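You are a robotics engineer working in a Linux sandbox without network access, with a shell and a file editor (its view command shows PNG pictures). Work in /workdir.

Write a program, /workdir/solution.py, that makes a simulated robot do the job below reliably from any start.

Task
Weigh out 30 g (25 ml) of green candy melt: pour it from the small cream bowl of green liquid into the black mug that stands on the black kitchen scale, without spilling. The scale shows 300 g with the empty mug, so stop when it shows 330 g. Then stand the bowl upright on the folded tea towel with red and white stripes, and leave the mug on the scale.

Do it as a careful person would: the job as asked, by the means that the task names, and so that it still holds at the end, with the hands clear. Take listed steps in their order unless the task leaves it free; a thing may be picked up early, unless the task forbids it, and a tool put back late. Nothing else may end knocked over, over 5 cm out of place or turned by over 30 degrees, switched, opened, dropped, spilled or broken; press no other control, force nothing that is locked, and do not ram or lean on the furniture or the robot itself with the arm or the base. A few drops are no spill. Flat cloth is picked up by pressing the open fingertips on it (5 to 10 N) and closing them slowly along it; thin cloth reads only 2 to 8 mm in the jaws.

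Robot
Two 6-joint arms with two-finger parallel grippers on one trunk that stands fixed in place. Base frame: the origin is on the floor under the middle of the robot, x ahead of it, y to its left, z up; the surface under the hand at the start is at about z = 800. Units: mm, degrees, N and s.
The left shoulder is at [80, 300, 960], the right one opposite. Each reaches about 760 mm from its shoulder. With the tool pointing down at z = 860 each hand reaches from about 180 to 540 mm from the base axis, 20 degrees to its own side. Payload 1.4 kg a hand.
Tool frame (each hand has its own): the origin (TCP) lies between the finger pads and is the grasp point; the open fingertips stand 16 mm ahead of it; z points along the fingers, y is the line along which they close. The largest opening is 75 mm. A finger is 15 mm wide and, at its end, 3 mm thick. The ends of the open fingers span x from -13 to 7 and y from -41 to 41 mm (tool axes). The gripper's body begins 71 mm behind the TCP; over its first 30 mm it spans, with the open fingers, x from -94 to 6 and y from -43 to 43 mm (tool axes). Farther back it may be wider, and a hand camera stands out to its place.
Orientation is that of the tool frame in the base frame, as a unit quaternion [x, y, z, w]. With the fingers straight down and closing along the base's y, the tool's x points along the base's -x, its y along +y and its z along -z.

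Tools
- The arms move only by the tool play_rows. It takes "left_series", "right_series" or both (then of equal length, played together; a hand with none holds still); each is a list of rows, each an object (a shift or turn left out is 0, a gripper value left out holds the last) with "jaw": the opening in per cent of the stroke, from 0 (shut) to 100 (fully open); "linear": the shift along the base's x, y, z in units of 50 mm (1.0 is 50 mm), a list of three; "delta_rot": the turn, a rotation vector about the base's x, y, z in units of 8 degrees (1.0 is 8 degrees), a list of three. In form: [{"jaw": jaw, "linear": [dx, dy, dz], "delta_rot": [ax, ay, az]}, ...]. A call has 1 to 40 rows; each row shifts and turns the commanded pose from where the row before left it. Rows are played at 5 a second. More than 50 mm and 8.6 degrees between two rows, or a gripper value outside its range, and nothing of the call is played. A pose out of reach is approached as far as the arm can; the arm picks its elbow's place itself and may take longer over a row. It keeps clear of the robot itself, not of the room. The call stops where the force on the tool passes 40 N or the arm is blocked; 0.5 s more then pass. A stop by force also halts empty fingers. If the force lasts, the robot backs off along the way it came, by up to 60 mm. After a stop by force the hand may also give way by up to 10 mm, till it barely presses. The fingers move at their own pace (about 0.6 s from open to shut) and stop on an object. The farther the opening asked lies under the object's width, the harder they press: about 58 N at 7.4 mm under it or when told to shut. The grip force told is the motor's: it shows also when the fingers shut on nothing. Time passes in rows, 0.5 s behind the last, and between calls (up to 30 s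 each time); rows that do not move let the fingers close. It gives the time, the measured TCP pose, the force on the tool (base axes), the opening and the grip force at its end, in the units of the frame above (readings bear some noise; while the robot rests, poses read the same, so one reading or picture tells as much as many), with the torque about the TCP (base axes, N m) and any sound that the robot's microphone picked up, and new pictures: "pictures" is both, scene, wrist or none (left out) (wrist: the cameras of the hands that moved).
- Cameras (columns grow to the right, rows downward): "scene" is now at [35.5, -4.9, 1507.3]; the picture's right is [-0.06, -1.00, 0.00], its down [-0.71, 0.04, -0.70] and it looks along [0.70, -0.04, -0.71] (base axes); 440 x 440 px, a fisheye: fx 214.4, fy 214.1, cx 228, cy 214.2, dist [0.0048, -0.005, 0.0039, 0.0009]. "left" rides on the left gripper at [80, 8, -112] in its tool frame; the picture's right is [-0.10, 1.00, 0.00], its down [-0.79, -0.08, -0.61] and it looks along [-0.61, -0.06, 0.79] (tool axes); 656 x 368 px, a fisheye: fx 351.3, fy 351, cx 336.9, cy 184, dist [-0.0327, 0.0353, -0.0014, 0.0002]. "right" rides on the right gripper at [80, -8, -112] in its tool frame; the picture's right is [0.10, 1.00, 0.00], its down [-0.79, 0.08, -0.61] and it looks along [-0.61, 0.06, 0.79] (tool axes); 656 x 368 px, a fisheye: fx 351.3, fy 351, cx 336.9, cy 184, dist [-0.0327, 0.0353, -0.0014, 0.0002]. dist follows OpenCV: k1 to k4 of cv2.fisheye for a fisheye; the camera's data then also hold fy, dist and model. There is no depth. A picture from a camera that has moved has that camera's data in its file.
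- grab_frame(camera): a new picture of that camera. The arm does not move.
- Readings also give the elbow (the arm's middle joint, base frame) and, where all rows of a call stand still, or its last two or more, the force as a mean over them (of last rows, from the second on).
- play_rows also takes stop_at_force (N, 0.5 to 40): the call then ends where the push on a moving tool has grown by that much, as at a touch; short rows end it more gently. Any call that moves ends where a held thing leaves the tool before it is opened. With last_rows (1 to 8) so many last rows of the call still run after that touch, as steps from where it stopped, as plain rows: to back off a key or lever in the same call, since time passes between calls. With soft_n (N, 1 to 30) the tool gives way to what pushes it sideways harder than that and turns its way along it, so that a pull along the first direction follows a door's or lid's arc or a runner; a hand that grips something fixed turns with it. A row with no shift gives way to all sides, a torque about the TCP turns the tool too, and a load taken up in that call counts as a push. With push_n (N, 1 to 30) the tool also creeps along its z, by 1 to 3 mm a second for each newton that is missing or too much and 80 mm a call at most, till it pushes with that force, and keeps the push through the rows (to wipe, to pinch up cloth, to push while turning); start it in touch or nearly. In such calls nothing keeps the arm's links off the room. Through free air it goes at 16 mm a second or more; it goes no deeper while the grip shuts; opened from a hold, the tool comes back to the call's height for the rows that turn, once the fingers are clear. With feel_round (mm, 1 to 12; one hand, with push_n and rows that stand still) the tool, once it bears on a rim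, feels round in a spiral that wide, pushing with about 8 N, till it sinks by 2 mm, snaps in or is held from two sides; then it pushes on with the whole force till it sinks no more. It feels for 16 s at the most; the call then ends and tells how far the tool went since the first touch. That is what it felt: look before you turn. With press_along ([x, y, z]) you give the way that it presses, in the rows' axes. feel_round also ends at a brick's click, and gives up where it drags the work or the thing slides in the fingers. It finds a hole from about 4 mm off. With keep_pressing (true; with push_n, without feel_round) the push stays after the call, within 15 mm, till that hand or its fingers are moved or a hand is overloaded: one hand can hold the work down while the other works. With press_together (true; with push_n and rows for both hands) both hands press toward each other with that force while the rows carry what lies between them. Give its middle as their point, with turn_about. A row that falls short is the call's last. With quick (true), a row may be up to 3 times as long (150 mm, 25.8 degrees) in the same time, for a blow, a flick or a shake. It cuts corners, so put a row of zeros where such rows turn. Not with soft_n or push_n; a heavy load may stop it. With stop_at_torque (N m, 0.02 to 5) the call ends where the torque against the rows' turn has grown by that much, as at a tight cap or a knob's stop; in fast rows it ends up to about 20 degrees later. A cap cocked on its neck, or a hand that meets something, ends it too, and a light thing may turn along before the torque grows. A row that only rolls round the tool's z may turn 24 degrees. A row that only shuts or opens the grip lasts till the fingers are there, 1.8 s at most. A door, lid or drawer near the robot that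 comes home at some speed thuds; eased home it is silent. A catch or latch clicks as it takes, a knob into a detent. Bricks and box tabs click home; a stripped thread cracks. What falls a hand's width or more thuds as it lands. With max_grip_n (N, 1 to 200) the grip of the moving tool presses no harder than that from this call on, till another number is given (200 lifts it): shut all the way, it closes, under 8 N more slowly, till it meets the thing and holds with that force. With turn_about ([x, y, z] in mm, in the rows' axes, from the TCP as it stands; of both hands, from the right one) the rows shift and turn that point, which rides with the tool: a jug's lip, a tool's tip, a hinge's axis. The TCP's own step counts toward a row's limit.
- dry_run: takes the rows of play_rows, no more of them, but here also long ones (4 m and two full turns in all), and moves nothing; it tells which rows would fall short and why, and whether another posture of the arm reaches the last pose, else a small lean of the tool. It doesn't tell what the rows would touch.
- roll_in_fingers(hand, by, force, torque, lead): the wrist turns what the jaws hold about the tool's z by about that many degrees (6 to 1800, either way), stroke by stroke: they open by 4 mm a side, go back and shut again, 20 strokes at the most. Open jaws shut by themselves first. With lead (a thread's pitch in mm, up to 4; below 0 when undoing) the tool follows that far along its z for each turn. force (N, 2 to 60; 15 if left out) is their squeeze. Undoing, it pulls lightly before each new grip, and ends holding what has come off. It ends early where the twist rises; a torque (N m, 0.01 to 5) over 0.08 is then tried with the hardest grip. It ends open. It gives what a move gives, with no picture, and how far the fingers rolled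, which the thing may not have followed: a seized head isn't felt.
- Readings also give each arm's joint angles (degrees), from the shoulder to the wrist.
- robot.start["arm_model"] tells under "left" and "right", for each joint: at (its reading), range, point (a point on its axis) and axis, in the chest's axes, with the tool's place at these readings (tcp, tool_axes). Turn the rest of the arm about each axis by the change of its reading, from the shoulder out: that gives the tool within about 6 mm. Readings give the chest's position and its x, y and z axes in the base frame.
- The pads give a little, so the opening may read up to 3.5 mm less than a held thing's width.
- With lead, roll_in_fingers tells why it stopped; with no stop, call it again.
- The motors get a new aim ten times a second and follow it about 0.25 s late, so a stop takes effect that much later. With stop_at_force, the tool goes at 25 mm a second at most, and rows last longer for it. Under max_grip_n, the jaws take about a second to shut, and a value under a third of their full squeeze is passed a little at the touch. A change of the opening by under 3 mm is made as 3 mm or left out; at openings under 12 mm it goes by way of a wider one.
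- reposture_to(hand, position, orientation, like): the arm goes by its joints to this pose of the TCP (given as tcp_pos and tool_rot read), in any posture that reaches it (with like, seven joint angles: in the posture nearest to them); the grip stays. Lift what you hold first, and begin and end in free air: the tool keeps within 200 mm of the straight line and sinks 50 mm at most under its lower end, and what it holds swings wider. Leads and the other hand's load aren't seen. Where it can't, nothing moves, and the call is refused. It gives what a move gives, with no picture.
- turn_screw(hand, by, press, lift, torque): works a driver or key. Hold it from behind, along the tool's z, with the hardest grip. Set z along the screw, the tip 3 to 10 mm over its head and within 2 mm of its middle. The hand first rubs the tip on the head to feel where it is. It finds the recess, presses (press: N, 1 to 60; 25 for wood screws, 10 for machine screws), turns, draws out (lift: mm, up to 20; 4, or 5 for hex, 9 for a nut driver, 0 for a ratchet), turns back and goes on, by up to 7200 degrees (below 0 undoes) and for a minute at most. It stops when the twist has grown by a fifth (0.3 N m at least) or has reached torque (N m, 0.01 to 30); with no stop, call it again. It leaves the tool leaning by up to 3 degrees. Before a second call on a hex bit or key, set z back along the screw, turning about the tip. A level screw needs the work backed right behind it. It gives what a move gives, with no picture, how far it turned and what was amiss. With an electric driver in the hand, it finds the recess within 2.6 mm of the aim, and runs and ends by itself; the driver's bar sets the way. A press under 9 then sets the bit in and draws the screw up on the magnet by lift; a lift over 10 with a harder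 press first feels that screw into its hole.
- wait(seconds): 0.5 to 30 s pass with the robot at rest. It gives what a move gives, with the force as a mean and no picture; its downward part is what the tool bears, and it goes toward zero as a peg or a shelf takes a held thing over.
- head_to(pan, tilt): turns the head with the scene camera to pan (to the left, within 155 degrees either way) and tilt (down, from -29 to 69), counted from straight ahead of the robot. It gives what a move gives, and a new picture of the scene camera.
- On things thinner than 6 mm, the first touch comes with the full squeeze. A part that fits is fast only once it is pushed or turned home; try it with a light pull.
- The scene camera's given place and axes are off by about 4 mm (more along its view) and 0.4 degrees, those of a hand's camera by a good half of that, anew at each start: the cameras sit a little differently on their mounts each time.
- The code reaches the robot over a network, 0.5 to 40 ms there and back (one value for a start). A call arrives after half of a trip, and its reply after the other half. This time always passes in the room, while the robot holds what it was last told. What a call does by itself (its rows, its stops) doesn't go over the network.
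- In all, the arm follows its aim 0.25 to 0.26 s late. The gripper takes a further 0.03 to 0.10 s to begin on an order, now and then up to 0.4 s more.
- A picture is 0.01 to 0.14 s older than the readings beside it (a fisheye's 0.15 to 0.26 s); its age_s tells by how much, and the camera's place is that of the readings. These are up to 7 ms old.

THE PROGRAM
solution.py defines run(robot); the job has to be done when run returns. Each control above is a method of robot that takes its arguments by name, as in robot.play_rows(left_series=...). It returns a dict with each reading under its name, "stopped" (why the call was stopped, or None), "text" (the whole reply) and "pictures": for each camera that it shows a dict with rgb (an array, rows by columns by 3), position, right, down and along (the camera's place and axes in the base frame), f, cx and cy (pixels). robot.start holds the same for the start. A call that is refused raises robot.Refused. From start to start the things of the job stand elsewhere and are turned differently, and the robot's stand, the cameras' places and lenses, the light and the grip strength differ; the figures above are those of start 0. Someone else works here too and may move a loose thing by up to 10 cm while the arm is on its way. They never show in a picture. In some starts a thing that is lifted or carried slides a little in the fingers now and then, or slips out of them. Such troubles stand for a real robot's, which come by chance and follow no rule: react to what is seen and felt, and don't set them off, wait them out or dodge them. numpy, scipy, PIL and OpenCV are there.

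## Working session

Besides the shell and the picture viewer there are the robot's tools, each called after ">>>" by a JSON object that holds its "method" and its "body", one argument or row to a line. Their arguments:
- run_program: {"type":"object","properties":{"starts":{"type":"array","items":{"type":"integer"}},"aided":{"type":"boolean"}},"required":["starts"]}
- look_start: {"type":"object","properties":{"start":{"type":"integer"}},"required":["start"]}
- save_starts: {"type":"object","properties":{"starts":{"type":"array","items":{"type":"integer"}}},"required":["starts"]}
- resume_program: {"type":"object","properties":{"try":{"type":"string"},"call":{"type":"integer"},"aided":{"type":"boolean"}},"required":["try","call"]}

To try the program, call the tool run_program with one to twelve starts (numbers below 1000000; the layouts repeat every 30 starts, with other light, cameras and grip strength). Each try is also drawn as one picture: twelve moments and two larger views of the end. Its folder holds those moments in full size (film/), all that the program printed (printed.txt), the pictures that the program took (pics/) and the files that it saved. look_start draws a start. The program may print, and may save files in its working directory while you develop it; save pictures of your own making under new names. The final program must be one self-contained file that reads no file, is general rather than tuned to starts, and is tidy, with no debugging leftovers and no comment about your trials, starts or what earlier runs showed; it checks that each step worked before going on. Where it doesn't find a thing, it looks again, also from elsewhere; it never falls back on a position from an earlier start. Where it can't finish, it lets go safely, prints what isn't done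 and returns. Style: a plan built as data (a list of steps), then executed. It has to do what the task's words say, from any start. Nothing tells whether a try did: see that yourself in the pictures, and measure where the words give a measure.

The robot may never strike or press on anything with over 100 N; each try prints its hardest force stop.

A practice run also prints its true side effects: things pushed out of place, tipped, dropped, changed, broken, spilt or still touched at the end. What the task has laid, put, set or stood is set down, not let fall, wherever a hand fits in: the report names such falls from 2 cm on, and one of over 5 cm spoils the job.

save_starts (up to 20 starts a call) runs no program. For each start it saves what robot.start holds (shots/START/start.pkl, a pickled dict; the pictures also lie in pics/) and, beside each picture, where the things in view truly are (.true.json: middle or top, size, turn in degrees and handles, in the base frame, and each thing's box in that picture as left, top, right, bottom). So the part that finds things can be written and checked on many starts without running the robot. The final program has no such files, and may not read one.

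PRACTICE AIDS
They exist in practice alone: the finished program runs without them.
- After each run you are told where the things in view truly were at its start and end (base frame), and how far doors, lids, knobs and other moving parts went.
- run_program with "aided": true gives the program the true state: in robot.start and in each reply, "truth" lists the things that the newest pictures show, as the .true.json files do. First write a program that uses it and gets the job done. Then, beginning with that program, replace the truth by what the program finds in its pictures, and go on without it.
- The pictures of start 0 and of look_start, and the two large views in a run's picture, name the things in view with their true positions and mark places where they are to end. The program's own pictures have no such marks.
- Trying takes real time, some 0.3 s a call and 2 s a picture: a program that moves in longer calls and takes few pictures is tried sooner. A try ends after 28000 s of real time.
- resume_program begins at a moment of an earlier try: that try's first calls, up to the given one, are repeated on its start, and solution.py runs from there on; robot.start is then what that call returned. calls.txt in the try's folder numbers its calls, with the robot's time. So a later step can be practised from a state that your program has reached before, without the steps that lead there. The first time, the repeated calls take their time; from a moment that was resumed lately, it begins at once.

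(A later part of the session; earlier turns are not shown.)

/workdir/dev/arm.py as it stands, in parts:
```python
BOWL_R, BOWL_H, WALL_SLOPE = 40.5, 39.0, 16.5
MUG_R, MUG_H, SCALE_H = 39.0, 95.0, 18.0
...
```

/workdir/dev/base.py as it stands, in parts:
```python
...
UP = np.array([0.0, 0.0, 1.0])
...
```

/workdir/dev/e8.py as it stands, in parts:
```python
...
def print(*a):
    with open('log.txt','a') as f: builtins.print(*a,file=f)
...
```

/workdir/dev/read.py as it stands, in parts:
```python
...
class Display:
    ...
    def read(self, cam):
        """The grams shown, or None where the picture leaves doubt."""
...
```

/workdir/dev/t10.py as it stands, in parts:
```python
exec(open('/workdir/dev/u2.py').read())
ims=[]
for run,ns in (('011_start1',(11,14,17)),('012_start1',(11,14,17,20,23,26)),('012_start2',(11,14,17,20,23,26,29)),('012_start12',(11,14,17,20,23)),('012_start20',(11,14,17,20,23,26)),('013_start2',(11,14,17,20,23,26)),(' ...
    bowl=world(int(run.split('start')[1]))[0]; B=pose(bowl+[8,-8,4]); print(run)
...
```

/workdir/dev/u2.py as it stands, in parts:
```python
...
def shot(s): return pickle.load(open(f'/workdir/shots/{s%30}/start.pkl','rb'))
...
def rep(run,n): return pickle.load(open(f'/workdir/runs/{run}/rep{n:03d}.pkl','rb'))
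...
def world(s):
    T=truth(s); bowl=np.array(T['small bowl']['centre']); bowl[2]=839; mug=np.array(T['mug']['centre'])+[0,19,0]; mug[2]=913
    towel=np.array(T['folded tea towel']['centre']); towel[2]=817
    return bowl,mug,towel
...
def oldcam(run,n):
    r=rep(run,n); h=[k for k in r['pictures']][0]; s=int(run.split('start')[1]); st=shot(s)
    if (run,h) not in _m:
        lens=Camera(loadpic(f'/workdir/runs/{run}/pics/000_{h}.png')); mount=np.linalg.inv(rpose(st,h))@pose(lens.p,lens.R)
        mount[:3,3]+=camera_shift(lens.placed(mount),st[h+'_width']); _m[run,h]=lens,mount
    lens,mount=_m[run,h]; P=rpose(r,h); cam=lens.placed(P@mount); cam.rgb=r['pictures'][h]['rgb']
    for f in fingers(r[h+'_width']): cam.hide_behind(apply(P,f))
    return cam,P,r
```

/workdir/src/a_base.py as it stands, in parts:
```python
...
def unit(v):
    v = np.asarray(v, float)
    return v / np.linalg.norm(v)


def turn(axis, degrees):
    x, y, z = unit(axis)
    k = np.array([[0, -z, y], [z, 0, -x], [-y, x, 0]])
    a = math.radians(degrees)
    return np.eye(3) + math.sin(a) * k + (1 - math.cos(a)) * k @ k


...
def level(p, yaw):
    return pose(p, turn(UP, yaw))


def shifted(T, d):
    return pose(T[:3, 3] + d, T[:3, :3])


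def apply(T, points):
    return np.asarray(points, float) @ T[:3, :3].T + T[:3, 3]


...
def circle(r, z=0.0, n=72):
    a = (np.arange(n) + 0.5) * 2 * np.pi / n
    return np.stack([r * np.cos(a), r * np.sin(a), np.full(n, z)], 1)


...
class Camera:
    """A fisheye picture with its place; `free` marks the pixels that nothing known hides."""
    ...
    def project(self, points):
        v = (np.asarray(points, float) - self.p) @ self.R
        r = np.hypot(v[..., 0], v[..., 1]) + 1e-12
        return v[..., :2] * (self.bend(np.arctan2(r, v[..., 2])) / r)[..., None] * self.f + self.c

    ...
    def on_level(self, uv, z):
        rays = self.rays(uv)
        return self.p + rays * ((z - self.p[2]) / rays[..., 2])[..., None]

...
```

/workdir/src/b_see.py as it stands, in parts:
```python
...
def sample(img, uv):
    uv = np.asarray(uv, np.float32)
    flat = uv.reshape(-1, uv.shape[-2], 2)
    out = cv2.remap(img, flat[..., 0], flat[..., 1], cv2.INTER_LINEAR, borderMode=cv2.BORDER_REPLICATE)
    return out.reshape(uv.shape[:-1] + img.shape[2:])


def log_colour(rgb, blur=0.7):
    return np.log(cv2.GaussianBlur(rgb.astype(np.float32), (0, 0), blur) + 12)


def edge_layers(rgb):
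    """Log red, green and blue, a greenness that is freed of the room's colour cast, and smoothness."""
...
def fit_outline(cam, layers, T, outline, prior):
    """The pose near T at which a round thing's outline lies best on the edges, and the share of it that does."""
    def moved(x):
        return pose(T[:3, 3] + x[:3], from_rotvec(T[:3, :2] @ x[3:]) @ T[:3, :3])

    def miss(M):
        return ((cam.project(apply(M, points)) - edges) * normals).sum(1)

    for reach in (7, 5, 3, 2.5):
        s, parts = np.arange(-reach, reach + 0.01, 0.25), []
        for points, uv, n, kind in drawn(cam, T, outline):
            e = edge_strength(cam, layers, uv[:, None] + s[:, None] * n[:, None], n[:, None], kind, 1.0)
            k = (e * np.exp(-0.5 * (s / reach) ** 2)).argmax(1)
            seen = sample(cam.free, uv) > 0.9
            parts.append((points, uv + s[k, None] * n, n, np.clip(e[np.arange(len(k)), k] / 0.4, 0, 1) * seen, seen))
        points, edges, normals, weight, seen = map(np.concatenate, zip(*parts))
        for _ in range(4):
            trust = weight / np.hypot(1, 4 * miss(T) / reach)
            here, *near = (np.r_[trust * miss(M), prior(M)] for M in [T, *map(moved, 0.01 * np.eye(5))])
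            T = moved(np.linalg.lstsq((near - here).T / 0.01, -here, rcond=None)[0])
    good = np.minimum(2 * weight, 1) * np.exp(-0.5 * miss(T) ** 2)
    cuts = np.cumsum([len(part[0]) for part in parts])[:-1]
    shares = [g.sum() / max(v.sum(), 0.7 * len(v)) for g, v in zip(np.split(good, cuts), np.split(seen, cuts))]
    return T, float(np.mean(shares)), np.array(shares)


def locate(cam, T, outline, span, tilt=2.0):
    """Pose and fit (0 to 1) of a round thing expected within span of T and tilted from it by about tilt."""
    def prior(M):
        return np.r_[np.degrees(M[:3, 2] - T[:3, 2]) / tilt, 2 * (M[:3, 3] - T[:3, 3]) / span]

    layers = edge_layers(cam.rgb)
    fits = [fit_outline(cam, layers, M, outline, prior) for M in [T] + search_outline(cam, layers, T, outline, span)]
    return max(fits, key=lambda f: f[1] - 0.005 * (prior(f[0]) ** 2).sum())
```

```bash
cd /workdir; python3 - <<'E'
s=open('src/b_see.py').read()
s=s.replace("    return T, float(np.mean(shares)), np.array(shares)","    return T, float(np.prod(shares) ** (1 / len(shares)))")
s=s.replace('and the share of it that does."""','and how well its parts do."""')
s=s.replace('''def locate(cam, T''','''def shows_green(cam, bowl):
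    """Whether the opening of a bowl at this pose looks green."""
    spots = np.vstack([circle(r, 0.0, 12) for r in (8, 16, 24)])
    return np.mean(sample(edge_layers(cam.rgb), cam.project(apply(bowl, spots)))[:, 3] > -0.1) > 0.5


def locate(cam, T''')
open('src/b_see.py','w').write(s)
E
cat > src/c_scene.py <<'E'


# ---------------------------------------------------------------- things in the scene picture

class Map:
    """A scene picture drawn from above, as if all in it lay at one height. Rows run along x, columns along y."""
    CELL, CORNER, SHAPE = 2.0, np.array([100.0, -600.0]), (450, 600)

    def __init__(self, cam, z):
        xy = np.moveaxis(np.indices(self.SHAPE), 0, -1) * self.CELL + self.CORNER
        self.points = np.dstack([xy, np.full(self.SHAPE, z)])
        self.colour = sample(log_colour(cam.rgb, 0.5), cam.project(self.points))
        self.light = self.colour.mean(2)
        red = self.colour[..., 0] - self.colour[..., 1]
        self.red = red - np.median(red[self.light > np.median(self.light)])

    def offsets(self, reach):
        n = round(reach / self.CELL)
        return np.mgrid[-n:n + 1, -n:n + 1] * self.CELL

    def peak(self, score):
        cell = np.unravel_index(score.argmax(), self.SHAPE)
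        return float(score[cell]), self.points[cell]

    def within(self, middle, reach):
        return np.linalg.norm(self.points[..., :2] - middle[:2], axis=-1) < reach

    def stripes(self):
        return cv2.morphologyEx((self.red > 0.3).astype(np.uint8), cv2.MORPH_OPEN, np.ones((3, 3))) > 0


def blobs(mask):
    count, labels = cv2.connectedComponents(mask.astype(np.uint8))
    return [labels == i for i in range(1, count)]


def mean_over(img, mask):
    return cv2.filter2D(img, -1, (mask / mask.sum()).astype(np.float32))


def find_towel(cam):
    """Pose of the middle of the top of the red-striped square, or None."""
    top = Map(cam, TABLE + TOWEL_H)
    stripes = top.stripes()
    whole = cv2.morphologyEx(stripes.astype(np.uint8), cv2.MORPH_CLOSE, np.ones((13, 13)))
    for blob in sorted(blobs(whole), key=np.sum, reverse=True):
        middle, sides, yaw = cv2.minAreaRect(top.points[blob, :2].astype(np.float32))
        share = stripes[blob].sum() * top.CELL ** 2 / TOWEL_SIDE ** 2
        if 0.75 * TOWEL_SIDE < min(sides) and max(sides) < 1.15 * TOWEL_SIDE and 0.25 < share < 0.8:
            return level([*middle, TABLE + TOWEL_H], yaw)
    return None


def towel_has_moved(cam, towel):
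    """Whether red stripes show beside the place where the towel lay."""
    top = Map(cam, towel[2, 3])
    red = top.points[top.stripes() & top.within(towel[:3, 3], 200)]
    beside = np.abs(apply(np.linalg.inv(towel), red)).max(1) > TOWEL_SIDE / 2 + 12
    return beside.sum() * top.CELL ** 2 > 600


def find_scale(cam):
    """Pose of the middle of the dark plate whose light display lies towards its -x, or None."""
    top, found = Map(cam, TABLE + SCALE_H), []
    for yaw in range(-30, 31, 5):
        u, v = np.tensordot(turn(UP, -yaw)[:2, :2], top.offsets(150), 1)
        plate = np.maximum(abs(u) - SCALE_SIZE[0] / 2, abs(v) - SCALE_SIZE[1] / 2)
        face = np.maximum(abs(u - DISPLAY_X) - DISPLAY_SIZE[0] / 2, abs(v) - DISPLAY_SIZE[1] / 2)
        lit = mean_over(top.light, face < 0) - mean_over(top.light, abs(face - 6) < 6)
        edge = mean_over(top.light, (abs(plate - 6) < 6) & (u < 20))
        edge -= mean_over(top.light, (abs(plate + 6) < 6) & (u < 20))
        found.append((*top.peak(np.minimum(lit, edge) + 0.2 * (lit + edge)), yaw))
    score, middle, yaw = max(found, key=lambda f: f[0])
    return level(middle, yaw) if score > 0.6 else None


def find_mug(cam, scale):
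    """Middle of the mug's light rim over the scale, or None."""
    top = Map(cam, scale[2, 3] + MUG_H)
    r = np.hypot(*top.offsets(52))
    near = np.tensordot(unit((cam.p - scale[:3, 3])[:2]), top.offsets(52), 1) > 0.2 * r
    rim, inside, outside = abs(r - MUG_R + 2) < 2.5, abs(r - MUG_R + 10) < 3, abs(r - MUG_R - 6) < 3
    line = mean_over(top.light, rim) - mean_over(top.light, inside | outside)
    step = mean_over(top.light, (rim | inside) & near) - mean_over(top.light, outside & near)
    score, middle = top.peak((line + 0.3 * step) * top.within(scale[:3, 3], 100))
    return middle if score > 0.28 else None


def find_bowl(cam, ground, middle, reach):
    """Middle of the rim of a bowl of green that stands at height ground within reach of middle, or None."""
    top = Map(cam, ground + BOWL_H)
    r = np.hypot(*top.offsets(56))
    green = np.clip(-top.red / 0.35, 0, 1) * (top.colour[..., 1] < math.log(190))
    disc = mean_over(green, r < BOWL_R - 6) - mean_over(green, abs(r - BOWL_R - 5) < 4)
    shading = mean_over(top.light ** 2, r < BOWL_R - 14) - mean_over(top.light, r < BOWL_R - 14) ** 2
    score, rim = top.peak((disc - np.sqrt(abs(shading))) * top.within(middle, reach))
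    find_bowl.dbg = score
    return rim if score > 0.45 else None


def find_candles(cam):
    """The glowing candles as upright posts (x, y, top, radius)."""
    rgb, posts = cam.rgb.astype(float), []
    for blob in blobs((rgb[..., :2].min(2) > 150) & (rgb[..., 2] < 0.3 * rgb[..., 1])):
        if blob.sum() > 80:
            ground = cam.on_level(np.argwhere(blob)[:, ::-1], TABLE)[:, :2] - cam.p[:2]
            near, far = np.percentile(np.linalg.norm(ground, axis=1), [0.5, 99.5])
            height = (cam.p[2] - TABLE) * (1 - (near + 1.6 * CANDLE_R) / far)
            posts.append([*(cam.p[:2] + (near + CANDLE_R) * unit(ground.mean(0))), TABLE + height, CANDLE_R])
    return posts
E
cat > dev/t9.py <<'E'
exec(open('/workdir/dev/u2.py').read())
items=[(s,shot(s)['pictures']['scene']) for s in range(30)]+[(int(r.split('start')[1]),rep(r,7)['pictures']['scene']) for r in ('012_start1','012_start2','012_start12','012_start20')]
items+=[(int(r.split('start')[1]),rep(r,n)['pictures']['scene']) for r,n in (('012_start1',81),('012_start2',84),('012_start12',78),('012_start20',81))]
for k,(s,p) in enumerate(items):
    cam=Camera(p); bowl,mug,towel=world(s); t0=time.time()
    t=find_towel(cam); S=find_scale(cam); m=None if S is None else find_mug(cam,S); B=find_bowl(cam,800,np.array([450,0]),420); C=find_candles(cam)
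    e=lambda a,b: None if a is None else (a-b)[:2].round().astype(int)
    print(s,'T',None if t is None else (e(t[:3,3],towel),towel_has_moved(cam,t),towel_has_moved(cam,shifted(t,[20,-20,0]))),'M',e(m,mug),'B',e(B,bowl),'%.2f'%find_bowl.dbg,end=' | ' if k%2==0 else '\n')
    if k>=30: print('    C',[(np.array(c[:3])-[*mug[:2],0]).round() for c in C],'%.1fs'%(time.time()-t0))
E
python3 dev/t9.py | sed 's/np.False_/F/g;s/np.True_/T/g;s/array//g'
```

```text
0 T (([ 0, -6]), F, T) M [ 1 -7] B [ 3 -9] 0.74 | 1 T (([-5, -5]), F, T) M [ 5 -3] B [ 4 -1] 0.77
2 T (([-9,  5]), F, F) M [-5  5] B [-6  9] 0.76 | 3 T (([3, 0]), F, F) M [3 7] B [-1  3] 0.72
4 T (([-7,  0]), F, T) M [3 3] B [8 6] 0.72 | 5 T (([-10,   7]), F, T) M [-5  9] B [-10  11] 0.72
6 T (([-15,   7]), F, F) M [ 61 -31] B [-16   6] 0.72 | 7 T (([-6,  5]), F, T) M [5 9] B [ 5 11] 0.71
8 T (([-9,  4]), F, T) M [-1  3] B [-1  3] 0.76 | 9 T (([-8,  4]), F, T) M [-5  3] B [-5  2] 0.72
10 T (([-3, -8]), F, T) M [ 3 -1] B [ 4 -1] 0.78 | 11 T (([-14,  -1]), F, T) M [-3  1] B [0 6] 0.74
12 T (([-14,   1]), F, T) M [-3  5] B [-7  6] 0.75 | 13 T (([-10,   5]), F, F) M [5 5] B [-1  8] 0.73
14 T (([-7, -2]), F, T) M [-1  5] B [-3  4] 0.75 | 15 T (([-7,  7]), F, F) M [3 9] B [-3 10] 0.75
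16 T (([ 0, -9]), F, T) M [5 1] B [-1  1] 0.74 | 17 T (([-3, -1]), F, T) M [ 3 -1] B [4 0] 0.77
18 T (([-10,  -6]), F, T) M [-5 -5] B [-9 -7] 0.76 | 19 T (([-5,  0]), F, F) M [ 5 -1] B [ 2 -2] 0.76
20 T (([-19,   7]), F, F) M [-7  5] B [-11   7] 0.75 | 21 T (([  1, -14]), F, T) M [  9 -11] B [10 -8] 0.78
22 T (([-7,  3]), F, F) M [5 5] B [2 6] 0.76 | 23 T (([-15,   4]), F, T) M [-3  5] B [-8  8] 0.73
24 T (([-1, -1]), F, T) M [ 3 -5] B [11 -2] 0.77 | 25 T (([-16,  -5]), F, T) M [-3  1] B [-8  6] 0.78
26 T (([-8,  0]), F, F) M [-3  3] B [-11   5] 0.80 | 27 T (([-11,   3]), F, F) M [-3  1] B [-9  1] 0.77
28 T (([-11,   2]), F, T) M [1 7] B [-3 10] 0.77 | 29 T (([-11,   3]), F, F) M [1 3] B [-5  4] 0.74
1 T (([-7, -7]), F, T) M [ 3 -3] B [ 2 -1] 0.76 |     C [([474., 265., 987.]), ([309., -43., 950.])] 0.6s
2 T (([-7,  6]), F, F) M [-3  5] B [-4  9] 0.76
    C [([467., 273., 987.]), ([299., -35., 949.])] 0.5s
12 T (([-15,   3]), F, T) M [-3  7] B [-7  8] 0.77 |     C [([463., 276., 986.]), ([298., -31., 950.])] 0.5s
20 T (([-19,   8]), F, F) M [-9  5] B [-13   7] 0.73
    C [([453., 274., 984.]), ([294., -32., 948.])] 0.5s
1 T (([-9, -9]), F, T) M [ 5 -1] B [-304   83] 0.78 |     C [([469., 266., 989.]), ([309., -42., 949.])] 0.5s
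2 T (([-8,  6]), F, F) M [-9 63] B [-342  145] 0.72
    C [([467., 274., 988.]), ([299., -34., 949.])] 0.5s
12 T (([-16,   1]), F, T) M [-3  5] B [-347   74] 0.77 |     C [([458., 272., 988.]), ([298., -33., 950.])] 0.5s
20 T (([-17,   4]), F, F) M None B [-267  159] 0.73
    C [([454., 274., 988.]), ([295., -32., 949.])] 0.5s
```

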